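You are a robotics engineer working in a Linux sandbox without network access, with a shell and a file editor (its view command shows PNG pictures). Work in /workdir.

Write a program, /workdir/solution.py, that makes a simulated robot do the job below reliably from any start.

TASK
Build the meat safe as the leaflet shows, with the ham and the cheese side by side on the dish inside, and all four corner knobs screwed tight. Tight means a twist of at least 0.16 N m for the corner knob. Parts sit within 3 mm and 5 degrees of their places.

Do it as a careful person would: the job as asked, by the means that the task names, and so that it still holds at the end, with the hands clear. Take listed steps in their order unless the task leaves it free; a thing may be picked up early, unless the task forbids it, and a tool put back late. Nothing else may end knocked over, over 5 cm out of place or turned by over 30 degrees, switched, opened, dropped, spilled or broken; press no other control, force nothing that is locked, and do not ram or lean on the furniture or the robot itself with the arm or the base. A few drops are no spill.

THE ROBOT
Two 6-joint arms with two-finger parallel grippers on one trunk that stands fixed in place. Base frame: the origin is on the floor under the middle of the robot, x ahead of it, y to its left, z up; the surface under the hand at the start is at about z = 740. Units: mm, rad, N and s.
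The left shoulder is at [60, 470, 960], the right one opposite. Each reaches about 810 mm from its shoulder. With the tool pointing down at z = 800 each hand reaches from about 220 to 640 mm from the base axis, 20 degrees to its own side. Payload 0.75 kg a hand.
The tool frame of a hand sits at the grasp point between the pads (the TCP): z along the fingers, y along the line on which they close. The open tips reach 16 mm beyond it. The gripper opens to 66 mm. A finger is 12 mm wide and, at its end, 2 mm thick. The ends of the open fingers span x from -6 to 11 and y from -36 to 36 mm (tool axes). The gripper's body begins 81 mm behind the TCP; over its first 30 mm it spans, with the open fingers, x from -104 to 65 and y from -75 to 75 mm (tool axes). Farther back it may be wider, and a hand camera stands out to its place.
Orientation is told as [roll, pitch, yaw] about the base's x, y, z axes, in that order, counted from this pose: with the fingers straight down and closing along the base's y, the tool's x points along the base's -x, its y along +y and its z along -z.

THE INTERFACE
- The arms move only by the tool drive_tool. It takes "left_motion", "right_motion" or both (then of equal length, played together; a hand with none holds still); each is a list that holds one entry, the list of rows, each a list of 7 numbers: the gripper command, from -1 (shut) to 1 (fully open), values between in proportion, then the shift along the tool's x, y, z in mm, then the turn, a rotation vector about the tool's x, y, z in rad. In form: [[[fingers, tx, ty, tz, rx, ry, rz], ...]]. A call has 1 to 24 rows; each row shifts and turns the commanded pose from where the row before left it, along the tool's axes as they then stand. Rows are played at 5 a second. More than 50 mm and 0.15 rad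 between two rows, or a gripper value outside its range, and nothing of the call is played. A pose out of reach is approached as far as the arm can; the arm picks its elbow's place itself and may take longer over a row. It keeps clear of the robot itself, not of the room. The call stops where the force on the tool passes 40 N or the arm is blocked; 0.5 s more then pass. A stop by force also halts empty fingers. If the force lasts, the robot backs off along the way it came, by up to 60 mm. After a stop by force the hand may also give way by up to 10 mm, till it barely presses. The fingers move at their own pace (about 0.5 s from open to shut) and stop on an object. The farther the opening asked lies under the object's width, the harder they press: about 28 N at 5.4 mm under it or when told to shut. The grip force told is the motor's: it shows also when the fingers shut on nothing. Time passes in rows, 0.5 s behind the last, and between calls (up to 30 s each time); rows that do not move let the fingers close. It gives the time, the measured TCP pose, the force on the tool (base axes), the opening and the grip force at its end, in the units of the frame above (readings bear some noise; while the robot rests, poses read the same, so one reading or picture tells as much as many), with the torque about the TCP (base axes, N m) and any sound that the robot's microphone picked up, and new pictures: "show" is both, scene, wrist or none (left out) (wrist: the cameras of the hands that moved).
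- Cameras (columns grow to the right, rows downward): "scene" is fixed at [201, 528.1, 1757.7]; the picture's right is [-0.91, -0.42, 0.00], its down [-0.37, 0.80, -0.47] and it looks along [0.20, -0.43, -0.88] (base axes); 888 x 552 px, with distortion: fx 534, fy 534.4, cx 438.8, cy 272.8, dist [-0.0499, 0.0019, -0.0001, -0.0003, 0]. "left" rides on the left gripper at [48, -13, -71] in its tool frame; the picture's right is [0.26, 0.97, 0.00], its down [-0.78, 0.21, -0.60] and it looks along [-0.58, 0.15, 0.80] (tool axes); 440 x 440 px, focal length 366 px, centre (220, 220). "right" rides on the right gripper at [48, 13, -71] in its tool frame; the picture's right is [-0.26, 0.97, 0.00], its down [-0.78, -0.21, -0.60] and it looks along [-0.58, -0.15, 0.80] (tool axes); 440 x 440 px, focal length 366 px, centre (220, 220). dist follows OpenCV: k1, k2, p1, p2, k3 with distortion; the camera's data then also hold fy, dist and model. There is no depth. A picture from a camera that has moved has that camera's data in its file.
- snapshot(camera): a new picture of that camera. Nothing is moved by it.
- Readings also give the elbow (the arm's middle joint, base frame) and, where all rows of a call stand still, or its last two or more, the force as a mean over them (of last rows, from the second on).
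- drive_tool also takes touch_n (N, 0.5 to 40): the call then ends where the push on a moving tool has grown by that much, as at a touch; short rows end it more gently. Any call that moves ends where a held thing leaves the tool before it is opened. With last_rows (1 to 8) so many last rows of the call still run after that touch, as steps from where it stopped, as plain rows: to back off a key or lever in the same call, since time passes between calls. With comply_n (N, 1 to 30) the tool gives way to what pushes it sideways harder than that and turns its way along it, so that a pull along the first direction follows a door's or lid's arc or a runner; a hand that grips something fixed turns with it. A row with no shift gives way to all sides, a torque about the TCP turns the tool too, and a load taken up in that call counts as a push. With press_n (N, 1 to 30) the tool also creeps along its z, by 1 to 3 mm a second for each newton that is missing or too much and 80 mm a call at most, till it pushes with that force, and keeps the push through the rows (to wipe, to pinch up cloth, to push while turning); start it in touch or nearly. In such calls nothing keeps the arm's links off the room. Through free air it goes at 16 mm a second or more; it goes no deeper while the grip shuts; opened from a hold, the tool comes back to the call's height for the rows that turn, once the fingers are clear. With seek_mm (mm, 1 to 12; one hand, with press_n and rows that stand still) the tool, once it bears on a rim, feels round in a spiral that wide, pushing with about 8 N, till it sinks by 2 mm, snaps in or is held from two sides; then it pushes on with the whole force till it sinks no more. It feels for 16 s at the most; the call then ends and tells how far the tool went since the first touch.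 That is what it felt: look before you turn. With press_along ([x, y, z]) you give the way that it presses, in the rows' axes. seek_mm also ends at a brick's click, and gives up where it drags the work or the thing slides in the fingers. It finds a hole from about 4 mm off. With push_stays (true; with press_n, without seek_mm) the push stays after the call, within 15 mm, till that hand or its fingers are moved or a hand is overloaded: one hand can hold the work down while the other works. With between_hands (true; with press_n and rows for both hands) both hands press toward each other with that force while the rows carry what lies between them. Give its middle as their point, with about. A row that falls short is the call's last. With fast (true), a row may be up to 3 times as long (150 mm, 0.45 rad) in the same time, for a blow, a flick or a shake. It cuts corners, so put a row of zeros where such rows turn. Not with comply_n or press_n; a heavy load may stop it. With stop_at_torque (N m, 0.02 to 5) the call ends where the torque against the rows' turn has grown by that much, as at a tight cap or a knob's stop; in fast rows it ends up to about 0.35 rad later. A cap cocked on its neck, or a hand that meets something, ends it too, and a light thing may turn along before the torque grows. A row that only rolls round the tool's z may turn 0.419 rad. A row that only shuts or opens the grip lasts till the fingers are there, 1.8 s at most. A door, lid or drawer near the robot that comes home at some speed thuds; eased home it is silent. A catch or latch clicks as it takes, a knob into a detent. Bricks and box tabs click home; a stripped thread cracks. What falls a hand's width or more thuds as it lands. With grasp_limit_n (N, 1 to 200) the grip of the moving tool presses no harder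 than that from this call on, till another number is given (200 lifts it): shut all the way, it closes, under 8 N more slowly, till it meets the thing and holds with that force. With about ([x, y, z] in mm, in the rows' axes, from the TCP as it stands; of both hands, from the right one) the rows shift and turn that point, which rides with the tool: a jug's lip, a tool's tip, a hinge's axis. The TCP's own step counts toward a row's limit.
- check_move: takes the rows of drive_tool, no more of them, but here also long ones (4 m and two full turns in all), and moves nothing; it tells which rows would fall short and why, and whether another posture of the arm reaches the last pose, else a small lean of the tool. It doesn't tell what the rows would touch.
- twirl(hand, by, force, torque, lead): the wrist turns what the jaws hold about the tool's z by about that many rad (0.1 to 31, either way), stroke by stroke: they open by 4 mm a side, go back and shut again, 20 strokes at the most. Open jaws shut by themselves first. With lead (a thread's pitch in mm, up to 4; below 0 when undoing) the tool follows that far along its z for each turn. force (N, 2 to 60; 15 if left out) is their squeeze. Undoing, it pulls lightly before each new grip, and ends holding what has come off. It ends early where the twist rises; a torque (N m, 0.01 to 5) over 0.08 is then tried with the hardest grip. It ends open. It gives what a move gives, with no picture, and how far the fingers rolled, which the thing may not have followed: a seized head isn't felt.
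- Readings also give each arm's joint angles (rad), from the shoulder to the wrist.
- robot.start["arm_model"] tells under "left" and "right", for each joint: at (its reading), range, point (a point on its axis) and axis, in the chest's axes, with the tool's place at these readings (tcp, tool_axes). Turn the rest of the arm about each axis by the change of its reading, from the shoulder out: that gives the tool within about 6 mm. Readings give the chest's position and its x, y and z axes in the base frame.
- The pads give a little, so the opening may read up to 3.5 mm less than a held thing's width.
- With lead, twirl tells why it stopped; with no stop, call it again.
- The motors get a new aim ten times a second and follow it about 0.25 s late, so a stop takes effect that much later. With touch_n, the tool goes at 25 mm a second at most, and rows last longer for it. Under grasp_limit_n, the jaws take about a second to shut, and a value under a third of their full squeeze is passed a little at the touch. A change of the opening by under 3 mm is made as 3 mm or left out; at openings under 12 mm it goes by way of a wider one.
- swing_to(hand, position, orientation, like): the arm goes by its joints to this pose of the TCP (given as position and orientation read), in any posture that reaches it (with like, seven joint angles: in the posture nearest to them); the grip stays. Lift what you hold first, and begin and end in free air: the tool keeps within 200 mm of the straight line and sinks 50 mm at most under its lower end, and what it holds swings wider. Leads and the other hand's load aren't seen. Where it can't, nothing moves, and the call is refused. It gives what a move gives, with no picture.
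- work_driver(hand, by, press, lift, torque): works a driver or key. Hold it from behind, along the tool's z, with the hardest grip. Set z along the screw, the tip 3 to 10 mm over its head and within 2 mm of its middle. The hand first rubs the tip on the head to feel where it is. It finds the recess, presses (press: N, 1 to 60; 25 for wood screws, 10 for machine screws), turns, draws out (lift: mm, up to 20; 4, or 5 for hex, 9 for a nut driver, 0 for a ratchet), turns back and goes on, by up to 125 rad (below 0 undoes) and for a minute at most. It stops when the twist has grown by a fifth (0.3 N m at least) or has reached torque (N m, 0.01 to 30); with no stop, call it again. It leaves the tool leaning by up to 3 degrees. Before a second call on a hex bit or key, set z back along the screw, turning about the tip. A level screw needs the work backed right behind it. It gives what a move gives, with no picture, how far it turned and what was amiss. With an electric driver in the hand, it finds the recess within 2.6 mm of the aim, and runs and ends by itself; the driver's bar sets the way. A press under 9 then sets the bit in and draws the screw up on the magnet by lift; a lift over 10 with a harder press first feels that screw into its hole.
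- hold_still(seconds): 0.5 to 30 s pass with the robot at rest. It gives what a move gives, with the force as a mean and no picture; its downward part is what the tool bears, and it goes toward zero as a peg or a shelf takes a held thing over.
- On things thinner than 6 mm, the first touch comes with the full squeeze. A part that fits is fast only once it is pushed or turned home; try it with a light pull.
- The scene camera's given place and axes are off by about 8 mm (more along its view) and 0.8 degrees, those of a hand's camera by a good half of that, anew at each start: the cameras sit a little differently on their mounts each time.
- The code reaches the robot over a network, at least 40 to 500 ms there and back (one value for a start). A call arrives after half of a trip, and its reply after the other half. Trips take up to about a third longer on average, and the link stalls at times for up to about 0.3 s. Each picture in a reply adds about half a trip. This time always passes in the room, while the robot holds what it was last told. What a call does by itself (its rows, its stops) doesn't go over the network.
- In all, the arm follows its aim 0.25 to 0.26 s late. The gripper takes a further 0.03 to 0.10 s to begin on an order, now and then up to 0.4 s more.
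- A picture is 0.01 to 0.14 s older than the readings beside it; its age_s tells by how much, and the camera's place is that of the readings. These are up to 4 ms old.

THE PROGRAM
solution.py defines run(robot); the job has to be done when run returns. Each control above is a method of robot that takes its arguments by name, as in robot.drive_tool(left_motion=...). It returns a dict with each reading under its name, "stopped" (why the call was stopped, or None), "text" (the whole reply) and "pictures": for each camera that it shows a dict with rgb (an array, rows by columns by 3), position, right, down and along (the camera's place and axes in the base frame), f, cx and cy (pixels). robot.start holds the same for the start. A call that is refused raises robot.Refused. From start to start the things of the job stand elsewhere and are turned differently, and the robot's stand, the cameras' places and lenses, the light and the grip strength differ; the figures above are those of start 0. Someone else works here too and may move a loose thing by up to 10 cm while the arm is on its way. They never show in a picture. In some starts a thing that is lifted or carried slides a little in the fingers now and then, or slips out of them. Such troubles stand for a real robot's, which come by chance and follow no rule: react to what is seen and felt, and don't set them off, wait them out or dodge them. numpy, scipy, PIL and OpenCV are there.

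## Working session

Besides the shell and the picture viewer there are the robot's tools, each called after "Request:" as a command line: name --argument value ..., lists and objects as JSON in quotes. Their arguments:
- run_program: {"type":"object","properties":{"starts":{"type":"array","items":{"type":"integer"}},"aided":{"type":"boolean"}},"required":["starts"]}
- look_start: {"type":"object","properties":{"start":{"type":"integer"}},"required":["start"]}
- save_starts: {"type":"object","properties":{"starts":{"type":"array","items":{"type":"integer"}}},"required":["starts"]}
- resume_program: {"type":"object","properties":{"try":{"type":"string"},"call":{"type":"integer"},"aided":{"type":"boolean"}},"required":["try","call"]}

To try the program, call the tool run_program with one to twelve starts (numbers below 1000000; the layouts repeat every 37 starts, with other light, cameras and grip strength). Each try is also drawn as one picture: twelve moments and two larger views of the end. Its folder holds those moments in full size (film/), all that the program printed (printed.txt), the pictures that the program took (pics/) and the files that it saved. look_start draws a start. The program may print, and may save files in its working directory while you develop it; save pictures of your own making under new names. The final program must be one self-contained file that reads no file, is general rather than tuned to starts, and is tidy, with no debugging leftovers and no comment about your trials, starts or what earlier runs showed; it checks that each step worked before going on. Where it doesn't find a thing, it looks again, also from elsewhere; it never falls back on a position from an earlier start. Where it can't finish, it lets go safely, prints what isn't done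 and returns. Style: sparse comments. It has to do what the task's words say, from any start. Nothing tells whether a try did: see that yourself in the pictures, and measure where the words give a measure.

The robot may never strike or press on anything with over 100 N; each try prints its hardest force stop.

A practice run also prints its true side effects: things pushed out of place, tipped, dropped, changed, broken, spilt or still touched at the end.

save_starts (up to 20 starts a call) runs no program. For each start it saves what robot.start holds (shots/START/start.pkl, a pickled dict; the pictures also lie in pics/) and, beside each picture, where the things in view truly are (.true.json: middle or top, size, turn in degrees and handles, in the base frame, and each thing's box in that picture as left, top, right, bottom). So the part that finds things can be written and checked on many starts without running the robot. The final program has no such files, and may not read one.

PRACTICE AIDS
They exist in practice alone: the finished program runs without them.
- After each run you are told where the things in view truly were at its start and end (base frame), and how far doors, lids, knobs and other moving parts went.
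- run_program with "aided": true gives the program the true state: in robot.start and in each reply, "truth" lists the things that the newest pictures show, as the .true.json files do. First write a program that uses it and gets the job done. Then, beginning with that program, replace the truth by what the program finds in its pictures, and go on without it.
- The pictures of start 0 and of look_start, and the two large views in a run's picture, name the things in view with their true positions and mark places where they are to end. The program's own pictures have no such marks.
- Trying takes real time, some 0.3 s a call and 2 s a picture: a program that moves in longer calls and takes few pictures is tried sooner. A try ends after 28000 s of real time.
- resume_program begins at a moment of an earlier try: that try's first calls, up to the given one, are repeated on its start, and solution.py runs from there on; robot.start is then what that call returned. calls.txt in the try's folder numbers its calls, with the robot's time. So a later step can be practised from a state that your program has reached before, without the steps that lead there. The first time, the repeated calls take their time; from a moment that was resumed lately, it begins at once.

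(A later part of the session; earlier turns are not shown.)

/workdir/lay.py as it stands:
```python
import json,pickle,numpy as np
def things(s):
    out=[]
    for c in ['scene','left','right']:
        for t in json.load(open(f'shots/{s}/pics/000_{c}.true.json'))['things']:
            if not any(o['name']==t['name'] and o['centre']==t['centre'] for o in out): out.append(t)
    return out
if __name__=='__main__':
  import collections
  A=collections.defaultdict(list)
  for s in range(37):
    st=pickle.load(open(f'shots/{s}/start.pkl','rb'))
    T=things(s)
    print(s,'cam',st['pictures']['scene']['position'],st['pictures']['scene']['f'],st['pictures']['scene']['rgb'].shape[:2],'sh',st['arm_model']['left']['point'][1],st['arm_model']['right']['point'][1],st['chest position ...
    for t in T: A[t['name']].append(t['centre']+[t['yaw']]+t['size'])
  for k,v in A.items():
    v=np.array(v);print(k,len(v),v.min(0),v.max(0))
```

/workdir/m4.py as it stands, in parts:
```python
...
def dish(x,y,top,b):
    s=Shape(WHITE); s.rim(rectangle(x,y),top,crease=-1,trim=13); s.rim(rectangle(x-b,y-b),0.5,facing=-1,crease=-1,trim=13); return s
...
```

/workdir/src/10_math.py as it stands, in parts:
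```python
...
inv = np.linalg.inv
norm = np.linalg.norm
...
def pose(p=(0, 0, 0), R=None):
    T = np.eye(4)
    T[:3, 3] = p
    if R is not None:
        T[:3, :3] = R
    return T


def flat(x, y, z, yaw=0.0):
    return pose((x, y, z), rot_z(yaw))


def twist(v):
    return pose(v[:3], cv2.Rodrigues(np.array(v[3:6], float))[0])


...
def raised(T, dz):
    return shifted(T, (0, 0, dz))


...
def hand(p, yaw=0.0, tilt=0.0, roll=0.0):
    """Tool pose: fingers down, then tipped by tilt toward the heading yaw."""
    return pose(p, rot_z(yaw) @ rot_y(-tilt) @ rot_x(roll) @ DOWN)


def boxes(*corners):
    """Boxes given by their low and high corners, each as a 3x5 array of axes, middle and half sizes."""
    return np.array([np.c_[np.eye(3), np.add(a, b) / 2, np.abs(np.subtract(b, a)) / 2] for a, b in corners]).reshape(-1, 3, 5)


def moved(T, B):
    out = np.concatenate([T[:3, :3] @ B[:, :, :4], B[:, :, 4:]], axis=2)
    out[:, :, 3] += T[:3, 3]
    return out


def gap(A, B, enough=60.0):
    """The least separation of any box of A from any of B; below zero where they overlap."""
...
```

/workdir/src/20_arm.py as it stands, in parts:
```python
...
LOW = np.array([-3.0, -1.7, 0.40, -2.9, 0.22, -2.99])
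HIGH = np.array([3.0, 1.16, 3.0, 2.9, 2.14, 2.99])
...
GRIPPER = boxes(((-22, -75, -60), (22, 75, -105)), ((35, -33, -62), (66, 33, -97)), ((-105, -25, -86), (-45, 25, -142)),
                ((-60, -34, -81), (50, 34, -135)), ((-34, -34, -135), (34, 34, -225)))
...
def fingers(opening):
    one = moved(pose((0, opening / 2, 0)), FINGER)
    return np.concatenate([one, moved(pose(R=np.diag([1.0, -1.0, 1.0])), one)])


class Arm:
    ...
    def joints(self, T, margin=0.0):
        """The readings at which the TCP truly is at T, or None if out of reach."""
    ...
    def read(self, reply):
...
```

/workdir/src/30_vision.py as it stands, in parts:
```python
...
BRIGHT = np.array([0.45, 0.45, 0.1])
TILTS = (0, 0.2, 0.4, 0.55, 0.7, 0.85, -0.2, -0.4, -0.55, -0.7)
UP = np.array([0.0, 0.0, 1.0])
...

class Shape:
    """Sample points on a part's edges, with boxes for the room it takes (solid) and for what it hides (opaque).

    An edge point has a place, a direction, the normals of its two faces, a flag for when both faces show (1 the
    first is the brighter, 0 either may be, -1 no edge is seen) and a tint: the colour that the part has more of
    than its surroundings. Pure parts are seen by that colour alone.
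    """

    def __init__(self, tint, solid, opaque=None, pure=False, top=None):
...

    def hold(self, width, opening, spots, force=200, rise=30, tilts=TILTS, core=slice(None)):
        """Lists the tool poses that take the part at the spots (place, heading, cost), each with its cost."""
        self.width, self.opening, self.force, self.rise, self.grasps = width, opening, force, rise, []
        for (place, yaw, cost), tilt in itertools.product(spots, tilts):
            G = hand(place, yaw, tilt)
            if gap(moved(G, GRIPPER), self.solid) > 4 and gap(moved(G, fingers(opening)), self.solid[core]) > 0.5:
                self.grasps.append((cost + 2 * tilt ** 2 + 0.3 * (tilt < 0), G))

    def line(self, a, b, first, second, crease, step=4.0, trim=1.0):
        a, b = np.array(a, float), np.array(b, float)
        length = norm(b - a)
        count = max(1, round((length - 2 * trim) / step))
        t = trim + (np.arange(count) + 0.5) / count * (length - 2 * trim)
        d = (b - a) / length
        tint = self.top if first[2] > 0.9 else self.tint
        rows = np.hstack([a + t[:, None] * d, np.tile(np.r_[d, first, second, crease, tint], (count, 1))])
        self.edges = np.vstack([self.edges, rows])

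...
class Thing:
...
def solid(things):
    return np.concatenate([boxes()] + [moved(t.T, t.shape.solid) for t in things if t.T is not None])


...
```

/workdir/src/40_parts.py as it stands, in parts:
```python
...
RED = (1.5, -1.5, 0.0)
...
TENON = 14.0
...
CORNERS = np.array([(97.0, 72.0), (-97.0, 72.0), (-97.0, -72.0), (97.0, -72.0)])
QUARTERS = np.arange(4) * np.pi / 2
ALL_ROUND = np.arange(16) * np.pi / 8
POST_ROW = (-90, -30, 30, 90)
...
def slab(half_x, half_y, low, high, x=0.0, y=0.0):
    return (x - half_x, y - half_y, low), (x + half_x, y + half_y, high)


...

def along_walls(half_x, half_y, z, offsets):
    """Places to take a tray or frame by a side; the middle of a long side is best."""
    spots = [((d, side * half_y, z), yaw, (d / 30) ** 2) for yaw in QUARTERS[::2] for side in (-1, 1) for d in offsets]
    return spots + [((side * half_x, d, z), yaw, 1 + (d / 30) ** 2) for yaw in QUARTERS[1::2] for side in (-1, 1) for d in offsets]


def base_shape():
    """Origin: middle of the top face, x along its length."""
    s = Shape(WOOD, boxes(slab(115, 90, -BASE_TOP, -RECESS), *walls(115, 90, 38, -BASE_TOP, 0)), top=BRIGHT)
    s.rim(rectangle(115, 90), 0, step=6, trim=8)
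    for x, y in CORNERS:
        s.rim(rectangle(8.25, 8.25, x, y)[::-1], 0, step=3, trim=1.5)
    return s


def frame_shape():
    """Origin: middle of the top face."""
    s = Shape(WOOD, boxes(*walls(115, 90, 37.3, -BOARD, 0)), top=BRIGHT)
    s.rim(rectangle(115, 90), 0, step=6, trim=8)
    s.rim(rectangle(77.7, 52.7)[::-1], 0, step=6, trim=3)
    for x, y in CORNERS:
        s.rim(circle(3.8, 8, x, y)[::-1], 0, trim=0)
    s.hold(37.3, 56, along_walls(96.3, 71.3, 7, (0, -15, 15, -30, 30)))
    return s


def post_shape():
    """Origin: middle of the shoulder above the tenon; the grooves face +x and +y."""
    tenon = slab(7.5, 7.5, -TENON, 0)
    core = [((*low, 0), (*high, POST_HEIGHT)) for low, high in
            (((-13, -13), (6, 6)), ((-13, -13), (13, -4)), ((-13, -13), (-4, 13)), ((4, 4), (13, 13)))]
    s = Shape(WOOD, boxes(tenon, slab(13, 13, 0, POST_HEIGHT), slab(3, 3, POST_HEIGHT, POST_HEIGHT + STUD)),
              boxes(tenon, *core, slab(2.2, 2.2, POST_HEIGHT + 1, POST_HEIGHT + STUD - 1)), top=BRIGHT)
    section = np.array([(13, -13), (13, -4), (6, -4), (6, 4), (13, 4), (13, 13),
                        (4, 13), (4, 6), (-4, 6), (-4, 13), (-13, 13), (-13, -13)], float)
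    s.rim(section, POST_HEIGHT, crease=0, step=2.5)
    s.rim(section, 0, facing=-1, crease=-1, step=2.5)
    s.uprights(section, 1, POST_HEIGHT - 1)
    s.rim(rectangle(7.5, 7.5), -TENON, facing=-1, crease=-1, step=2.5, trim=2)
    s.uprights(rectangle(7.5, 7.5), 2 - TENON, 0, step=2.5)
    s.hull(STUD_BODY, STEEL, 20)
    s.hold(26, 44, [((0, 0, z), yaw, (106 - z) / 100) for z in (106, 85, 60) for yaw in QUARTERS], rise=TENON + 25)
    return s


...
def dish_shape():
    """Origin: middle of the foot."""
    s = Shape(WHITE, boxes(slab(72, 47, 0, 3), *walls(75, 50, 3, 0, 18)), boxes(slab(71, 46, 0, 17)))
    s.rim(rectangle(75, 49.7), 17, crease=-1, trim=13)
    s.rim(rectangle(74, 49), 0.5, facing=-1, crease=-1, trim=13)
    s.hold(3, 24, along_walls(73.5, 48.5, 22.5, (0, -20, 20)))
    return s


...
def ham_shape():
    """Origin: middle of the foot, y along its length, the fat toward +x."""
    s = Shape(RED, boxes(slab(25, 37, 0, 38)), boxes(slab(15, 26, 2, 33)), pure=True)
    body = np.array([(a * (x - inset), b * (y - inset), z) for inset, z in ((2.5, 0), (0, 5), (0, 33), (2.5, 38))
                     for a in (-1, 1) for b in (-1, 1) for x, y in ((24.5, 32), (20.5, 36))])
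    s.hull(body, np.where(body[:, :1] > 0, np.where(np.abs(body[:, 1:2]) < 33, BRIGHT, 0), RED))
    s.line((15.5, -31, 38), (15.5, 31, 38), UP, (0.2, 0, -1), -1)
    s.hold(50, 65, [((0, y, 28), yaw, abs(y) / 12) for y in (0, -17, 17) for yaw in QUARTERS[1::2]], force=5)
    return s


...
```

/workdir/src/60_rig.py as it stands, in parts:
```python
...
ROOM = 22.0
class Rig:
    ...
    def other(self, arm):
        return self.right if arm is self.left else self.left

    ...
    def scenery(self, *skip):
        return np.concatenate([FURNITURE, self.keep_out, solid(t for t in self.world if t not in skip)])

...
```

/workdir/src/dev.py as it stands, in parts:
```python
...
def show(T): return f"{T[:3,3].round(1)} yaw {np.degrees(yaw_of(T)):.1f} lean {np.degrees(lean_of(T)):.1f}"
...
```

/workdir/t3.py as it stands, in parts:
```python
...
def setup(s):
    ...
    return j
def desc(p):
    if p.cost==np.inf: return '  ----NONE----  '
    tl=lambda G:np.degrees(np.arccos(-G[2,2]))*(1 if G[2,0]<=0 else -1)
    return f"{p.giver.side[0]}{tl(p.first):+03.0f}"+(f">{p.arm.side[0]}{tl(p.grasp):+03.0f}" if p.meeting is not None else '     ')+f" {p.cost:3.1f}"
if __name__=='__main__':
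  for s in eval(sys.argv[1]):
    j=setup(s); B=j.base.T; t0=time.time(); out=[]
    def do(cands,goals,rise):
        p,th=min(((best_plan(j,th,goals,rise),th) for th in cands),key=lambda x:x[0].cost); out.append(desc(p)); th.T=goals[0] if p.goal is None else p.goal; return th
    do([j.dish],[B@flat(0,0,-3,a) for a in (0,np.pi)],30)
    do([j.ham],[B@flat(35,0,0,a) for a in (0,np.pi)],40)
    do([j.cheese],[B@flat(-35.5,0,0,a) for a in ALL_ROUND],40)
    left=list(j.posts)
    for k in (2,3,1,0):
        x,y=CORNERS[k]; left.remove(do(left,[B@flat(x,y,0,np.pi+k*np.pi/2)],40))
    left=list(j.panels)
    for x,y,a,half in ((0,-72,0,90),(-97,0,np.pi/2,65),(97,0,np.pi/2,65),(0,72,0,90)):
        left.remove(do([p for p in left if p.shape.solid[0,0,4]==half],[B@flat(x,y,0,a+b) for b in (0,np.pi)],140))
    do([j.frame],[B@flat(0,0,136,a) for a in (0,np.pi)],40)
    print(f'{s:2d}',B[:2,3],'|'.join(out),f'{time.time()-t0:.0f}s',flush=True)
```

```bash
cd /workdir; python3 - <<'EOF'
p='src/40_parts.py'; s=open(p).read()
s=s.replace("for z in (106, 85, 60) for yaw in QUARTERS], rise=TENON + 25)","for z in (106, 85, 60) for yaw in QUARTERS], rise=TENON + 25,\n           tilts=TILTS + (1.0, 1.15, 1.3, -0.85, -1.0, -1.15))")
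s=s.replace("((0, y, 28), yaw","((0, y, 30), yaw")
s=s.replace("along_walls(73.5, 48.5, 22.5, (0, -20, 20))","along_walls(73.5, 48.5, 23, 26)").replace("along_walls(96.3, 71.3, 7, (0, -15, 15, -30, 30))","along_walls(96.3, 71.3, 7, 40)")
a=s.index("def along_walls"); b=s.index("def base_shape")
s=s[:a]+'''def along_walls(half_x, half_y, z, corner):
    """Places to take a tray or frame by a side; the middle of a long side is best."""
    offsets = lambda half: np.linspace(corner - half, half - corner, 5)
    return [((d, side * half_y, z), yaw, (d / 35) ** 2) for yaw in QUARTERS[::2] for side in (-1, 1) for d in offsets(half_x)] + \\
           [((side * half_x, d, z), yaw, 1 + (d / 35) ** 2) for yaw in QUARTERS[1::2] for side in (-1, 1) for d in offsets(half_y)]


'''+s[b:]
open(p,'w').write(s)
p='src/30_vision.py'; s=open(p).read()
s=s.replace("TILTS = (0, 0.2, 0.4, 0.55, 0.7, 0.85, -0.2, -0.4, -0.55, -0.7)","TILTS = (0, 0.2, 0.35, 0.5, 0.6, 0.7, 0.8, -0.2, -0.35, -0.5, -0.6, -0.7)")
s=s.replace("2 * tilt ** 2 + 0.3 * (tilt < 0), G))\n","2 * tilt ** 2 + 0.3 * (tilt < 0), G))\n        self.grasps.sort(key=lambda g: g[0])\n")
open(p,'w').write(s)
EOF
cat > src/75_plan.py <<'EOF'


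# ---------------------------------------------------------------- choosing grasps

BACK = pose((0, 0, -60))
HANDOVER_COST = 3.0
Plan = collections.namedtuple("Plan", "cost giver first arm grasp goal meeting", defaults=[None] * 6)


def strain(arm, shape, tool, rise, opening, obstacles):
    """How awkward it is to come to this grasp from behind and to raise it; infinite where it can't be done."""
    cost, postures = 0.0, []
    for T in (raised(tool, rise), tool, tool @ BACK):
        postures.append(arm.joints(T, 0.06))
        if postures[-1] is None or np.abs(postures[-1] - postures[0]).max() > 1.1:
            return np.inf
    for q, width in zip(postures, (shape.width, opening, opening)):
        body = arm.body(q, width)
        room = gap(body[:6], obstacles, 25)
        tips = gap(body[6:], obstacles, 8) if room >= 5 else 0
        if tips < 0.3:
            return np.inf
        limits = np.minimum(q - LOW, HIGH - q)[2:]
        cost = max(cost, (25 - room) / 15 + (8 - tips) / 10 + 2 * np.clip(0.45 - limits, 0, 1).sum())
    return cost


def hands_apart(shape, first, second):
    if norm(first[:3, 3] - second[:3, 3]) < 30 or first[:3, 2] @ second[:3, 2] > 0.8:
        return False
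    body = np.concatenate([GRIPPER, fingers(shape.opening)])
    return all(gap(moved(first @ a, body), moved(second @ b, body), 6) > 5
               for a, b in ((np.eye(4), np.eye(4)), (BACK, np.eye(4)), (np.eye(4), BACK)))


def meeting_place(shape, giver, first, taker, second, obstacles):
    """Where in mid-air a part can change hands, and at what cost."""
    best = np.inf, None
    for x, y, z, yaw in itertools.product((340, 400, 280), (0, 70, -70), (880, 950), ALL_ROUND):
        T, cost = flat(x, y, z, yaw), abs(y) / 200 + abs(x - 340) / 200 + (z - 880) / 200
        q = giver.joints(T @ first, 0.2) if cost < best[0] else None
        p = taker.joints(T @ second, 0.2) if q is not None else None
        if p is not None and gap(moved(T, shape.solid), obstacles) > ROOM:
            if gap(giver.body(q)[:1], taker.body(p)) > 30 and gap(giver.body(q), taker.body(p)[:1]) > 30:
                cost += sum(strain(arm, shape, T @ G, 0, shape.opening, obstacles) for arm, G in ((giver, first), (taker, second)))
                best = min(best, (cost, T), key=lambda b: b[0])
    return best


def best_plan(rig, thing, goals, rise, limit=np.inf):
    """The easiest way to bring the thing to one of the goals, by one hand or from hand to hand."""
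    shape, obstacles = thing.shape, rig.scenery(thing)
    best, picks = Plan(limit), []
    options = [(0.0, arm, inv(thing.grip)) for arm in rig.arms if arm.held is thing] or \
              [(cost, arm, G) for cost, G in shape.grasps for arm in rig.arms]

    def placing(arm, G, goal):
        return strain(arm, shape, goal @ G, rise, shape.width + 8, obstacles)

    for cost, arm, G in options:
        if cost < best.cost and arm.held is not thing:
            cost += strain(arm, shape, thing.T @ G, shape.rise, shape.opening, obstacles)
        if cost < best.cost:
            picks.append((cost, arm, G))
            best = min([best] + [Plan(cost + placing(arm, G, goal), arm, G, arm, G, goal) for goal in goals], key=lambda p: p.cost)
    spare = best.cost - HANDOVER_COST - min([np.inf] + [p[0] for p in picks])
    places = [(cost + placing(arm, G, goal), arm, G, goal) for cost, G in shape.grasps if cost < spare
              for arm in {rig.other(p[1]) for p in picks} for goal in goals]
    pairs = [Plan(a + b + HANDOVER_COST, giver, first, arm, G, goal) for a, giver, first in picks
             for b, arm, G, goal in places if arm is not giver and a + b + HANDOVER_COST < best.cost]
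    pairs = (p for p in sorted(pairs, key=lambda p: p.cost) if p.cost < best.cost and hands_apart(shape, p.first, p.grasp))
    for pair in itertools.islice(pairs, 25):
        cost, T = meeting_place(shape, pair.giver, pair.first, pair.arm, pair.grasp, obstacles)
        best = min(best, pair._replace(cost=pair.cost + cost / 2, meeting=T), key=lambda p: p.cost)
    return best
EOF
sed -i 's/p,th=min(((best_plan(j,th,goals,rise),th) for th in cands),key=lambda x:x\[0\].cost);/p,th=Plan(np.inf),cands[0]\n        for c in cands:\n            q=best_plan(j,c,goals,rise,p.cost)\n            if q.arm: p,th=q,c\n       /' t3.py
export OPENBLAS_NUM_THREADS=1; (timeout 560 python3 t3.py "range(0,37,2)" > v/a.txt 2>&1 &  timeout 560 python3 t3.py "range(1,37,2)" > v/b.txt 2>&1; wait); cat v/a.txt v/b.txt | sort -n
```

```text
 0 [375.  69.] l+20      2.1|  ----NONE----  |r+11      0.1|l+29      1.3|l+00      0.0|l+11      0.1|l+00      0.0|l+11      0.4|l+46>r-20 6.0|l+00      0.0|l+00      0.0|r+20      0.9 3s
 1 [359.  56.] l+00      0.6|  ----NONE----  |r+11      0.1|l+20      1.4|l+00      0.0|l+20      0.4|l+00      0.0|l-20      0.6|l+46>r-11 6.9|l+00      0.0|l+00      0.0|r+20      1.5 4s
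 2 [369.  53.] l+11      0.9|  ----NONE----  |r+20      0.3|l+34      1.5|l+00      0.0|l+20      0.2|l+00      0.0|l-20      0.9|l-34>r-11 7.4|l+00      0.0|l+00      0.0|r+20      1.3 3s
 3 [387. -38.] r-29      3.7|r+29      1.6|r+00      0.1|r+40      1.8|l+11      0.1|l+29      1.9|l+00      0.0|l-29      2.0|l+46>r-20 6.1|l+00      0.3|l+11      0.7|r+00      0.5 5s
 4 [398.  64.] l+34      2.3|  ----NONE----  |r+20      0.3|l+34      1.5|l+00      0.0|l+11      0.1|l+00      0.0|l-20      0.8|l+46>r-20 6.1|l+00      0.0|l+00      0.0|r+20      0.9 3s
 5 [369. -42.] r+20      2.8|r+00      0.5|r+00      0.1|r+57      4.1|l+11      0.1|l+29      1.5|l+00      0.0|l-40      3.3|l-29>r+29 7.1|l-11      0.4|l+11      0.4|r+00      0.5 5s
 6 [367.  94.] l+00      0.5|  ----NONE----  |r+11      0.2|l-20      1.1|l+00      0.0|l+00      0.6|l+11      0.1|l+11      0.2|l-20      1.2|l+00      0.0|l+00      0.0|r+20      1.3 2s
 7 [401.  52.]   ----NONE----  |  ----NONE----  |r+11      0.1|l+40      1.6|l+00      0.0|l+11      1.1|l+00      0.0|l-20      0.8|l-40>r-11 6.6|l+00      0.0|l+00      0.0|r+11      0.9 3s
 8 [374. -49.]   ----NONE----  |r+20      0.8|r+11      0.1|r-49      3.0|l+11      0.1|l+34      1.7|l+00      0.0|l-34      2.7|l+40>r-20 6.1|l-11      0.4|l+11      0.7|r+00      0.5 5s
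 9 [479. -91.] r+34      4.6|r+11      0.5|r+00      0.1|r+40      2.1|r+40      2.2|l+66>r+20 7.5|l+20      1.8|l+29>r-40 6.7|l+46>r-20 6.2|l+29>r-40 7.2|l+29      3.2|r+00      0.5 4s
10 [391. -47.] r-20      2.9|r+11      0.6|r+00      0.1|l+20>r+66 7.7|l+11      0.1|l+34      1.5|l+00      0.0|l-34      2.3|l+34>r-29 6.1|l-11      0.4|l+11      0.7|r+00      0.5 6s
11 [396.  -5.] r+40      4.6|r+20      0.8|r+00      0.0|l-49      3.2|l+11      0.1|l+29      1.3|l+00      0.0|l-29      1.9|l+34>r-29 5.7|l+00      0.1|l+11      0.3|r+00      0.6 5s
12 [416.  -1.] r+29      4.0|r+20      0.9|r+00      0.1|l+20>r+66 7.3|l+11      0.1|l+29      1.5|l+00      0.0|l-29      2.4|l+29>r-20 7.3|l+00      0.1|l+11      0.4|r+00      0.7 4s
13 [362.  60.] l+00      1.1|  ----NONE----  |r+20      0.5|l+29      1.4|l+00      0.0|l+00      1.0|l+00      0.0|l+11      0.4|l+46>r-11 6.2|l+00      0.0|l+00      0.0|r-29      1.5 3s
14 [393. -45.] r+34      3.2|r+11      0.5|r+00      0.1|r+40      1.6|l+11      0.4|l+34      1.4|l+00      0.0|l+40      4.3|l+46>r-20 5.7|l-11      0.5|l+20      0.5|r+00      0.5 6s
15 [413.  53.]   ----NONE----  |  ----NONE----  |r+20      0.3|l+40      2.0|l+00      0.0|l-11      0.5|l+00      0.1|l-29      1.9|l+40>r-20 6.6|l+00      0.0|l+00      0.0|r+20      0.9 3s
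16 [424.  -7.] l+34      4.1|r+34      2.7|r+11      0.1|l+57      3.5|l+11      0.1|l+29      1.3|l+00      0.0|l-34      2.6|l+34>r-29 6.4|l+00      0.4|l+11      0.4|r+11      0.7 3s
17 [431. 105.] l+29      2.0|  ----NONE----  |r+29      0.6|l+34      1.4|l+00      0.0|l+00      0.7|l+11      0.2|l+11      0.7|l-29      2.4|l+00      0.0|l+00      0.0|r-34      2.1 1s
18 [ 399. -107.]   ----NONE----  |r+20      0.9|r+00      0.1|r+20      1.3|r+29      1.4|r+34      3.0|l+11      0.1|l+40>r-20 5.3|l+34>r-29 5.8|l+20      1.2|l-29      1.5|r+00      0.5 7s
19 [442.   7.]   ----NONE----  |r+29      1.5|r+11      0.1|l+20>r+66 7.4|l+11      0.1|l+29      1.5|l+00      0.0|l-40      2.6|l+46>r-20 5.8|l-11      0.4|l+11      0.4|r+11      0.7 4s
20 [380. -35.] r+29      2.8|r+11      0.5|r+34      1.0|r+57      2.7|l+11      0.1|l+34      1.4|l+11      0.1|l-29      1.6|l+46>r-20 5.7|l+00      0.2|l+20      0.4|r+00      0.5 4s
21 [380.  57.] l+29      1.6|  ----NONE----  |r+11      0.1|l+34      1.6|l+00      0.0|l+11      0.1|l+00      0.0|l-20      1.1|l-20      2.1|l+00      0.0|l+00      0.0|r+20      1.2 2s
22 [376. 104.] l+00      0.5|  ----NONE----  |r+20      0.3|l-20      1.1|l+00      0.0|l+00      0.1|l+11      0.1|l+11      0.3|l+11      0.5|l+00      0.0|l+00      0.0|r+20      1.4 1s
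23 [368.  56.] l+20      2.2|r+20      3.0|r+29      0.6|l+29      1.4|l+00      0.0|l+11      0.2|l+00      0.0|l+11      0.4|l-40>r-11 6.7|l+00      0.0|l+00      0.0|r+11      0.8 2s
24 [395. -46.] r+29      2.6|r+11      0.6|r+00      0.1|r+40      1.6|l+20      0.6|l+29      1.8|l+00      0.0|l+34>r-29 6.2|l+29>r-20 7.3|l-11      0.5|l+20      0.6|r+00      0.5 4s
25 [378. -47.] r+20      2.1|r+11      0.7|r+20      0.3|r+40      1.7|l+11      0.1|l+34      1.5|l+00      0.0|l-34      2.1|l+46>r-20 5.8|l-11      0.4|l+20      0.6|r+00      0.5 6s
26 [379.  90.] l+00      0.5|  ----NONE----  |  ----NONE----  |l-20      1.2|l+00      0.0|l+00      0.0|l+00      0.0|l+11      0.4|l-20      1.4|l+00      0.0|l+00      0.0|r+20      1.0 1s
27 [404.  55.] l+20      1.4|  ----NONE----  |r+11      0.1|l+40      1.8|l+00      0.0|l-11      0.4|l+00      0.0|l-20      1.1|l+46>r-20 5.7|l+00      0.0|l+00      0.0|r+20      0.9 3s
28 [357.  51.] l+11      1.3|  ----NONE----  |r+11      0.1|l+29      1.4|l+00      0.0|l+00      1.0|l+00      0.0|l+20      0.4|l+46>r-20 5.6|l+00      0.0|l+00      0.0|r+20      0.9 2s
29 [ 460. -110.] r+34      4.5|r+29      1.7|r+00      0.1|r+46      2.5|r+40      1.2|l+66>r+20 6.4|l+29      0.7|l+34>r-29 5.3|l+46>r-20 5.6|l-34      2.7|l-34      2.1|r+00      0.5 4s
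30 [360. -40.] r+11      1.2|r+00      0.4|r+00      0.1|r+29      1.3|l+00      0.1|l+29      2.1|l+00      0.0|l-29      1.5|l+46>r-20 5.6|l+00      0.1|l+20      0.7|r+00      0.6 5s
31 [461.  71.]   ----NONE----  |  ----NONE----  |r+20      0.5|l+46      2.6|l+00      0.3|l+20      1.2|l+00      0.0|l-29      1.9|l+40      3.3|l+00      0.0|l+00      0.1|r-29      1.6 1s
32 [431.  19.]   ----NONE----  |  ----NONE----  |r+11      0.1|l+20>r+66 7.3|l+11      0.1|l+20      1.4|l+00      0.0|l-34      2.9|l+34>r-29 7.0|l+00      0.1|l+11      0.3|r+11      0.7 3s
33 [391. -44.] r+34      2.9|r+00      0.5|r+00      0.1|r+40      1.6|l+11      0.5|l+29      1.8|l+00      0.0|l-40      3.1|l+46>r-20 6.0|l-11      0.4|l+11      0.7|r+00      0.5 4s
34 [453. -98.] r+20      1.8|r+00      0.4|r+29      0.6|r+34      1.6|r+34      1.5|l+66>r+20 6.8|  ----NONE----  |l+34>r-29 5.9|l+46>r-20 6.1|l-34      2.4|l-29      2.6|r+00      0.5 5s
35 [402.  16.]   ----NONE----  |  ----NONE----  |r+00      0.0|l+46      2.4|l+00      0.0|l+20      1.2|l+00      0.0|l-20      1.9|l-29>r+34 7.1|l+00      0.0|l+11      0.2|r+11      0.7 3s
36 [379.   7.] r+34      3.5|r+20      1.0|r+11      0.1|l+46      3.0|l+11      0.3|l-11      0.7|l+00      0.0|l-29      2.2|l+46>r-20 7.0|l+00      0.0|l+00      0.1|r+11      0.7 4s
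```

```bash
cd /workdir; python3 - <<'EOF'
p='src/40_parts.py'; s=open(p).read()
s=s.replace("rise=TENON + 25,\n           tilts=TILTS + (1.0, 1.15, 1.3, -0.85, -1.0, -1.15))","rise=TENON + 25)")
s=s.replace("[((0, 0, z), yaw, (106 - z) / 100) for z in (106, 85, 60) for yaw in QUARTERS]","[((0, 0, z), yaw, (106 - z) / 100) for z in (106, 90) for yaw in QUARTERS]")
s=s.replace("[((0, y, 30), yaw, abs(y) / 12) for y in (0, -17, 17) for yaw in QUARTERS[1::2]]","[((0, y, 29), yaw, abs(y) / 8) for y in (0, -10, 10) for yaw in QUARTERS[1::2]]")
s=s.replace("s.hold(3, 24, along_walls(73.5, 48.5, 23, 26))","s.hold(3, 20, along_walls(73.5, 48.5, 23, 26), leans=(0, 0.2, 0.35))")
open(p,'w').write(s)
p='src/30_vision.py'; s=open(p).read()
a=s.index("    def hold("); b=s.index("    def line(self, a, b, first")
s=s[:a]+'''    def hold(self, width, opening, spots, force=200, rise=30, tilts=TILTS, leans=(0,), core=slice(None)):
        """Lists the grasps at the spots (place, heading, cost). A tool that leans out rights the part as it shuts."""
        self.width, self.opening, self.force, self.rise, self.grasps = width, opening, force, rise, []
        for (place, yaw, cost), tilt, lean in itertools.product(spots, tilts, leans):
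            G, pivot = hand(place, yaw, tilt), pose((*place[:2], place[2] - 12))
            axis = np.cross(UP, G[:3, 1]) * np.sign(G[:3, 1] @ place)
            entry = pivot @ twist(np.r_[0, 0, 0, lean * axis]) @ inv(pivot) @ G
            if gap(moved(entry, GRIPPER), self.solid) > 4 and gap(moved(entry, fingers(opening)), self.solid[core]) > 0.5:
                self.grasps.append(Grasp(cost + 2 * tilt ** 2 + 0.3 * (tilt < 0) + 5 * lean, G, entry))
        self.grasps.sort(key=lambda g: g.cost)

'''+s[b:]
s=s.replace("class Shape:","Grasp = collections.namedtuple(\"Grasp\", \"cost pose entry\")\n\n\nclass Shape:").replace("float)\n\n\nGrasp","float)\nGrasp")
open(p,'w').write(s)
p='src/75_plan.py'; s=open(p).read()
a=s.index("def best_plan")
s=s[:a]+'''def best_plan(rig, thing, goals, rise, limit=np.inf, handover=False):
    """The easiest way to bring the thing to one of the goals, by one hand or from hand to hand."""
    shape, obstacles = thing.shape, rig.scenery(thing)
    best, picks = Plan(limit), []
    options = [(arm, Grasp(0.0, inv(thing.grip), None)) for arm in rig.arms if arm.held is thing] or \\
              [(arm, grasp) for grasp in shape.grasps for arm in rig.arms]

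    def placing(arm, grasp, goal):
        return strain(arm, shape, goal @ grasp.pose, rise, shape.width + 8, obstacles)

    for arm, grasp in options:
        cost = grasp.cost
        if cost < best.cost and arm.held is not thing:
            cost += strain(arm, shape, thing.T @ grasp.entry, shape.rise, shape.opening, obstacles)
        if cost < best.cost:
            picks.append((cost, arm, grasp))
            plans = [Plan(cost + placing(arm, grasp, goal), thing, arm, grasp, goal) for goal in goals]
            best = min([best] + plans, key=lambda p: p.cost)
    if not handover or not picks:
        return best
    spare = best.cost - DETOUR_COST - min(p[0] for p in picks)
    places = [(grasp.cost + placing(arm, grasp, goal), arm, grasp, goal) for grasp in shape.grasps if grasp.cost < spare
              for arm in rig.arms if any(p[1] is not arm for p in picks) for goal in goals]
    pairs = [Plan(a + b + DETOUR_COST, thing, giver, first, goal, second) for a, giver, first in picks
             for b, taker, second, goal in places if taker is not giver and a + b + DETOUR_COST < best.cost]
    pairs = (p for p in sorted(pairs, key=lambda p: p.cost) if p.cost < best.cost and hands_apart(shape, p.grasp.pose, p.second.pose))
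    for pair in itertools.islice(pairs, 25):
        cost, T = meeting_place(shape, pair.arm, pair.grasp.pose, rig.other(pair.arm), pair.second.pose, obstacles)
        best = min(best, pair._replace(cost=pair.cost + cost / 2, meeting=T), key=lambda p: p.cost)
    return best


def choose(rig, things, goals, rise, stopovers=(), handover=False):
    """The best plan for any of the things; it may end at a stopover from where the rest is easy."""
    best = Plan(np.inf)
    for thing in things:
        best = min(best, best_plan(rig, thing, goals, rise, best.cost, handover), key=lambda p: p.cost)
    for stop, thing in itertools.product(stopovers, things):
        if best.cost > DETOUR_COST:
            first = best_plan(rig, thing, [stop], rise, best.cost - DETOUR_COST)
            if first.arm:
                ghost = Thing(thing.name, thing.shape, stop)
                rig.world[rig.world.index(thing)] = ghost
                rest = best_plan(rig, ghost, goals, rise, best.cost - DETOUR_COST - first.cost)
                rig.world[rig.world.index(ghost)] = thing
                if rest.arm:
                    best = first._replace(cost=first.cost + rest.cost + DETOUR_COST)
    return best
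'''
s=s.replace("HANDOVER_COST","DETOUR_COST").replace('"cost giver first arm grasp goal meeting"','"cost thing arm grasp goal second meeting"')
open(p,'w').write(s)
p='t3.py'; s=open(p).read()
a=s.index("def desc")
s=s[:a]+'''def desc(p):
    if p.cost==np.inf: return '--NONE--'
    tl=lambda G:np.degrees(np.arccos(-G[2,2]))*(1 if G[2,0]<=0 else -1)
    return f"{p.arm.side[0]}{tl(p.grasp.pose):+03.0f}"+('L' if not np.allclose(p.grasp.pose,p.grasp.entry) else '')+(f">{tl(p.second.pose):+03.0f}" if p.meeting is not None else '')+f" {p.cost:3.1f}"
if __name__=='__main__':
  for s in eval(sys.argv[1]):
    j=setup(s); B=j.base.T; t0=time.time(); out=[]
    def do(cands,goals,rise,stops=lambda:[],**k):
        txt=''
        for _ in range(3):
            p=choose(j,cands,goals,rise,stops(),**k); txt+=desc(p); th=p.thing or cands[0]; th.T=goals[0] if p.goal is None else p.goal
            if any(th.T is g for g in goals): break
            txt+='+'
        out.append(txt); return th
    do([j.dish],[B@flat(0,0,-3,a) for a in (0,np.pi)],30)
    do([j.ham],[B@flat(35,0,0,a) for a in (0,np.pi)],40,lambda:[B@flat(x,0,0,a) for x in (0,-35) for a in (0,np.pi)])
    do([j.cheese],[B@flat(-35.5,0,0,a) for a in ALL_ROUND],40)
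    left=list(j.posts); holes=[p.T.copy() for p in j.posts]+[B@flat(x,y,0) for x,y in CORNERS]
    for k in (2,3,1,0):
        x,y=CORNERS[k]; left.remove(do(left,[B@flat(x,y,0,np.pi+k*np.pi/2)],40,lambda:[h@flat(0,0,0,a) for h in holes if min(norm(h[:2,3]-p.T[:2,3]) for p in j.posts)>20 for a in QUARTERS]))
    left=list(j.panels)
    for x,y,a,half in ((0,-72,0,90),(-97,0,np.pi/2,65),(97,0,np.pi/2,65),(0,72,0,90)):
        left.remove(do([p for p in left if p.shape.solid[0,0,4]==half],[B@flat(x,y,0,a+b) for b in (0,np.pi)],140,handover=True))
    do([j.frame],[B@flat(0,0,136,a) for a in (0,np.pi)],40)
    print(f'{s:2d}',B[:2,3],'|'.join(out),f'{time.time()-t0:.0f}s',flush=True)
'''
open(p,'w').write(s)
EOF
export OPENBLAS_NUM_THREADS=1; (timeout 560 python3 t3.py "range(0,37,2)" > v/a.txt 2>&1 &  timeout 560 python3 t3.py "range(1,37,2)" > v/b.txt 2>&1; wait); cat v/a.txt v/b.txt | sort -n
```

```text
 0 [375.  69.] l+20 2.1|--NONE--|r+11 0.1|l+29 1.3|l+00 0.0|l+11 0.1|l+00 0.0|l+11 0.4|l+46>-20 6.0|l+00 0.0|l+00 0.0|r+20 0.9 2s
 1 [359.  56.] l+00 0.6|r+11 4.4+l+00 0.4|r+11 0.1|l+20 1.3|l+00 0.0|l+20 0.4|l+00 0.0|l-20 0.6|l+46>-11 6.9|l+00 0.0|l+00 0.0|r+20 1.5 3s
 2 [369.  53.] l+11 0.9|--NONE--|r+20 0.3|l+34 1.5|l+00 0.0|l+20 0.2|l+00 0.0|l-20 0.9|l-34>-11 7.4|l+00 0.0|l+00 0.0|r+20 1.3 3s
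 3 [387. -38.] r+20L 3.3|r+29 1.6|r+00 0.1|r+40 1.8|l+11 0.1|l+29 1.9|l+00 0.0|l-29 2.0|l+46>-20 6.1|l+00 0.3|l+11 0.7|r+00 0.5 4s
 4 [398.  64.] l+34 2.3|r-29 6.7+l+00 0.4|r+20 0.3|l+34 1.5|l+00 0.0|l+11 0.1|l+00 0.0|l-20 0.8|l+46>-20 6.1|l+00 0.0|l+00 0.0|r+20 0.9 3s
 5 [369. -42.] r+00L 2.1|r+00 0.5|r+00 0.1|l+00 3.2+r+11 0.2|l+11 0.1|l+29 1.5|l+00 0.0|l-40 3.3|l-29>+29 7.1|l-11 0.4|l+11 0.4|r+00 0.5 5s
 6 [367.  94.] l+00 0.5|--NONE--|r+11 0.2|l-20 1.1|l+00 0.0|l+00 0.6|l+11 0.1|l+11 0.2|l-20 1.2|l+00 0.0|l+00 0.0|r+20 1.3 1s
 7 [401.  52.] l+00L 2.0|--NONE--|r+11 0.1|l+40 1.6|l+00 0.0|l+11 1.1|l+00 0.0|l-20 0.8|l-40>-11 6.6|l+00 0.0|l+00 0.0|r+11 0.9 3s
 8 [374. -49.] l+29L 3.8|r+11 0.8|r+11 0.1|l+00 3.2+r+11 0.2|l+11 0.1|l+34 1.7|l+00 0.0|l-34 2.7|l+40>-20 6.1|l-11 0.4|l+11 0.7|r+00 0.5 5s
 9 [479. -91.] r+34 4.6|r+11 0.6|r+00 0.1|r+40 2.1|r+40 2.2|l+11 3.2+r+11 0.1|l+20 1.8|l+29>-40 6.7|l+46>-20 6.2|l+29>-40 7.2|l+29 3.2|r+00 0.5 5s
10 [391. -47.] r+20L 2.9|r+11 0.6|r+00 0.1|l+00 3.1+r+11 0.1|l+11 0.1|l+34 1.5|l+00 0.0|l-34 2.3|l+34>-29 6.1|l-11 0.4|l+11 0.7|r+00 0.5 5s
11 [396.  -5.] l+11L 2.4|r+11 0.8|r+00 0.0|l+20 3.4+r+00 0.0|l+11 0.1|l+29 1.3|l+00 0.0|l-29 1.9|l+34>-29 5.7|l+00 0.1|l+11 0.3|r+00 0.6 7s
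12 [416.  -1.] r+29 4.0|r+20 1.0|r+00 0.1|l+00 3.4+r+20 0.4|l+11 0.1|l+29 1.5|l+00 0.0|l-29 2.4|l+29>-20 7.3|l+00 0.1|l+11 0.4|r+00 0.7 5s
13 [362.  60.] l+00 0.9|r+11 4.1+l+00 0.4|r+20 0.5|l+29 1.4|l+00 0.0|l+00 1.0|l+00 0.0|l+11 0.4|l+46>-11 6.2|l+00 0.0|l+00 0.0|r-29 1.5 3s
14 [393. -45.] r+34 3.2|r+11 0.6|r+00 0.1|r+40 1.6|l+11 0.4|l+34 1.4|l+00 0.0|l+40 4.3|l+46>-20 5.7|l-11 0.5|l+20 0.5|r+00 0.5 6s
15 [413.  53.] l+00L 3.4|--NONE--|r+20 0.3|l+40 2.0|l+00 0.0|l-11 0.5|l+00 0.1|l-29 1.9|l+40>-20 6.6|l+00 0.0|l+00 0.0|r+20 0.9 4s
16 [424.  -7.] r-29L 3.8|r+34 2.8|r+11 0.1|l+00 3.5+r+29 0.5|l+11 0.1|l+29 1.3|l+00 0.0|l-34 2.6|l+34>-29 6.4|l+00 0.4|l+11 0.4|r+11 0.7 6s
17 [431. 105.] l+29 2.0|--NONE--|r+29 0.6|l+34 1.4|l+00 0.0|l+00 0.7|l+11 0.2|l+11 0.7|l-29 2.4|l+00 0.0|l+00 0.0|r-34 2.1 1s
18 [ 399. -107.] l+29L 4.3|r+20 1.0|r+00 0.1|r+20 1.3|r+29 1.4|r+34 3.0|l+11 0.1|l+40>-20 5.3|l+34>-29 5.8|l+20 1.2|l-29 1.5|r+00 0.5 7s
19 [442.   7.] l+11L 4.1|r+29 1.7|r+11 0.1|l+00 3.7+r+29 0.7|l+11 0.1|l+29 1.5|l+00 0.0|l-40 2.6|l+46>-20 5.8|l-11 0.4|l+11 0.4|r+11 0.7 6s
20 [380. -35.] r+11L 2.4|r+11 0.6|r+34 1.0|l+00 3.2+r+20 0.2|l+11 0.1|l+34 1.4|l+11 0.1|l-29 1.6|l+46>-20 5.7|l+00 0.2|l+20 0.4|r+00 0.5 5s
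21 [380.  57.] l+29 1.6|--NONE--|r+11 0.1|l+34 1.6|l+00 0.0|l+11 0.1|l+00 0.0|l-20 1.1|l-20 2.1|l+00 0.0|l+00 0.0|r+20 1.2 1s
22 [376. 104.] l+00 0.5|--NONE--|r+20 0.3|l-20 1.1|l+00 0.0|l+00 0.1|l+11 0.1|l+11 0.3|l+11 0.5|l+00 0.0|l+00 0.0|r+20 1.4 1s
23 [368.  56.] l+20 2.2|r+20 2.7|r+29 0.6|l+29 1.4|l+00 0.0|l+11 0.2|l+00 0.0|l+11 0.4|l-40>-11 6.7|l+00 0.0|l+00 0.0|r+11 0.8 2s
24 [395. -46.] r+29 2.5|r+11 0.6|r+00 0.1|r+40 1.6|l+20 0.6|l+29 1.8|l+00 0.0|l+34>-29 6.2|l+29>-20 7.3|l-11 0.5|l+20 0.6|r+00 0.5 5s
25 [378. -47.] r+20 2.1|r+11 0.7|r+20 0.3|r+40 1.7|l+11 0.1|l+34 1.5|l+00 0.0|l-34 2.1|l+46>-20 5.8|l-11 0.4|l+20 0.6|r+00 0.5 4s
26 [379.  90.] l+00 0.5|--NONE--|--NONE--|l-20 1.0|l+00 0.0|l+00 0.0|l+00 0.0|l+11 0.4|l-20 1.4|l+00 0.0|l+00 0.0|r+20 1.0 1s
27 [404.  55.] l+20 1.4|r+29 4.6+l+00 0.4|r+11 0.1|l+40 1.8|l+00 0.0|l-11 0.4|l+00 0.0|l-20 1.1|l+46>-20 5.7|l+00 0.0|l+00 0.0|r+20 0.9 3s
28 [357.  51.] l+11 1.3|--NONE--|r+11 0.1|l+29 1.4|l+00 0.0|l+00 1.0|l+00 0.0|l+20 0.4|l+46>-20 5.6|l+00 0.0|l+00 0.0|r+20 0.9 2s
29 [ 460. -110.] r+34 4.5|r+29 1.8|r+00 0.1|r+46 2.5|r+40 1.2|l+20 3.3+r+11 0.1|l+29 0.7|l+34>-29 5.3|l+46>-20 5.6|l-34 2.7|l-34 2.1|r+00 0.5 4s
30 [360. -40.] r+11 1.2|r+00 0.5|r+00 0.1|r+29 1.3|l+00 0.1|l+29 2.1|l+00 0.0|l-29 1.5|l+46>-20 5.6|l+00 0.1|l+20 0.7|r+00 0.6 4s
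31 [461.  71.] --NONE--|--NONE--|r+20 0.5|l+46 2.6|l+00 0.3|l+20 1.2|l+00 0.0|l-29 1.9|l+40 3.3|l+00 0.0|l+00 0.1|r-29 1.6 2s
32 [431.  19.] r+20L 5.6|--NONE--|r+11 0.1|l+20 3.6+r+11 0.2|l+11 0.1|l+20 1.4|l+00 0.0|l-34 2.9|l+34>-29 7.0|l+00 0.1|l+11 0.3|r+11 0.7 5s
33 [391. -44.] r+34 2.9|r+00 0.5|r+00 0.1|r+40 1.6|l+11 0.5|l+29 1.8|l+00 0.0|l-40 3.1|l+46>-20 6.0|l-11 0.4|l+11 0.7|r+00 0.5 3s
34 [453. -98.] r+20 1.7|r+00 0.4|r+29 0.6|r+34 1.6|r+34 1.5|l+20 3.3+r+11 0.1|l+34 5.2+l+11 0.1|l+34>-29 5.9|l+46>-20 6.1|l-34 2.4|l-29 2.6|r+00 0.5 4s
35 [402.  16.] l+00L 2.9|--NONE--|r+00 0.0|l+46 2.4|l+00 0.0|l+20 1.2|l+00 0.0|l-20 1.9|l-29>+34 7.1|l+00 0.0|l+11 0.2|r+11 0.7 2s
36 [379.   7.] r+20L 2.6|r+11 1.1|r+11 0.1|l+46 3.0|l+11 0.3|l-11 0.7|l+00 0.0|l-29 2.2|l+46>-20 7.0|l+00 0.0|l+00 0.1|r+11 0.7 4s
```

```bash
cd /workdir; python3 - <<'EOF'
p='src/40_parts.py'; s=open(p).read()
s=s.replace("leans=(0, 0.2, 0.35))","leans=LEANS)").replace("for yaw in QUARTERS[1::2]], force=5)","for yaw in QUARTERS[1::2]], force=5, leans=LEANS)").replace("s.hold(50, 65,","s.hold(50, 66,")
s=s.replace("ALL_ROUND =","LEANS = (0, 0.15, -0.15, 0.28, -0.28, 0.38, -0.38)\nALL_ROUND =",1)
s=s.replace("s = Shape(RED, boxes(slab(25, 37, 0, 38))","s = Shape(RED, boxes(slab(25, 37, 0, 35))")
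open(p,'w').write(s)
p='src/30_vision.py'; s=open(p).read()
s=s.replace('''            axis = np.cross(UP, G[:3, 1]) * np.sign(G[:3, 1] @ place)
            entry = pivot @ twist(np.r_[0, 0, 0, lean * axis]) @ inv(pivot) @ G
''','''            entry = pivot @ twist(np.r_[0, 0, 0, lean * np.cross(UP, G[:3, 1])]) @ inv(pivot) @ G
            if lean:
                entry = raised(entry, max(0, 3 - gap(moved(entry, fingers(opening)), boxes(((-300, -300, -99), (300, 300, 0))))))
''').replace("+ 5 * lean, G","+ 5 * abs(lean), G").replace("A tool that leans out rights","A tool that leans rights")
open(p,'w').write(s)
EOF
cat > t4.py <<'EOF'
from t3 import *
def d(G): return (G[:3,3].round().tolist(), round(np.degrees(np.arctan2(-G[0,1],G[1,1]))), round(np.degrees(np.arcsin(-G[2,0]))), round(np.degrees(np.arcsin(G[2,1]))))
t=time.time(); j=setup(0); print(time.time()-t, len(j.ham.shape.grasps), len(j.dish.shape.grasps))
for s,n in [(s,'ham') for s in (0,2,6,7,15,17,21,22,26,28,31,32,35)]+[(26,'cheese'),(31,'dish')]:
    j=setup(s); th=getattr(j,n)
    if n!='dish': j.dish.T=j.base.T@flat(0,0,-3)
    ob=j.scenery(th)
    o=sorted((round(float(g.cost+strain(a,th.shape,th.T@g.entry,30,th.shape.opening,ob)),1),a.side,d(g.entry)) for a in j.arms for g in th.shape.grasps)
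    w=min(norm((th.T@g.entry@pose((0,0,-200)))[:3,3]-a.shoulder) for a in j.arms for g in th.shape.grasps)
    print(s,n,show(th.T),round(w),[x for x in o if x[0]<99][:2])
EOF
python3 t4.py
```

```text
3.1112961769104004 504 2072
0 ham [635. -78. 740.] yaw -5.0 lean 0.0 564 [(3.1, 'right', ([-4.0, 0.0, 34.0], 90, 26, -22)), (3.3, 'right', ([-4.0, 0.0, 34.0], 90, 32, -22))]
2 ham [574. -55. 740.] yaw 26.0 lean 0.0 574 [(2.5, 'right', ([-4.0, 0.0, 33.0], 90, 11, -22)), (2.6, 'right', ([-4.0, 0.0, 32.0], -90, 0, 22))]
6 ham [579.   6. 740.] yaw -33.0 lean 0.0 545 [(2.2, 'right', ([0.0, 0.0, 29.0], 90, 46, 0)), (2.4, 'right', ([-2.0, 0.0, 29.0], 90, 40, -9))]
7 ham [635. -54. 740.] yaw -7.0 lean 0.0 572 []
15 ham [ 666. -100.  740.] yaw 130.0 lean 0.0 554 [(4.0, 'right', ([0.0, 10.0, 29.0], 90, -40, 0)), (4.5, 'right', ([4.0, -0.0, 33.0], -90, 37, -22))]
17 ham [662. -39. 740.] yaw 16.0 lean 0.0 633 []
21 ham [634. -83. 740.] yaw -14.0 lean 0.0 547 [(2.8, 'right', ([-3.0, 0.0, 31.0], 90, 33, -16)), (3.1, 'right', ([-4.0, 0.0, 34.0], 90, 26, -22))]
22 ham [568. -63. 740.] yaw -93.0 lean 0.0 506 [(0.7, 'right', ([0.0, 0.0, 29.0], 90, 29, 0)), (0.7, 'right', ([0.0, 0.0, 29.0], 90, 34, 0))]
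26 ham [577. -83. 740.] yaw -164.0 lean 0.0 549 [(2.1, 'right', ([3.0, -0.0, 30.0], -90, 11, -16)), (2.1, 'right', ([3.0, -0.0, 31.0], -90, 19, -16))]
28 ham [617. -75. 740.] yaw 150.0 lean 0.0 523 [(1.4, 'right', ([0.0, 0.0, 29.0], -90, 34, 0)), (1.8, 'right', ([2.0, -0.0, 29.0], -90, 28, -9))]
31 ham [ 687. -108.  740.] yaw 6.0 lean 0.0 621 []
32 ham [ 616. -166.  740.] yaw 17.0 lean 0.0 549 [(2.0, 'right', ([-3.0, 0.0, 29.0], -90, 0, 16)), (2.0, 'right', ([-3.0, 0.0, 29.0], 90, 0, -16))]
35 ham [ 634. -138.  740.] yaw -142.0 lean 0.0 581 [(2.7, 'right', ([4.0, -0.0, 32.0], -90, 0, -22)), (2.7, 'right', ([4.0, -0.0, 32.0], 90, 0, 22))]
26 cheese [ 697. -140.  740.] yaw 162.0 lean 0.0 576 []
31 dish [628. 100. 740.] yaw -92.0 lean 0.0 474 []
```

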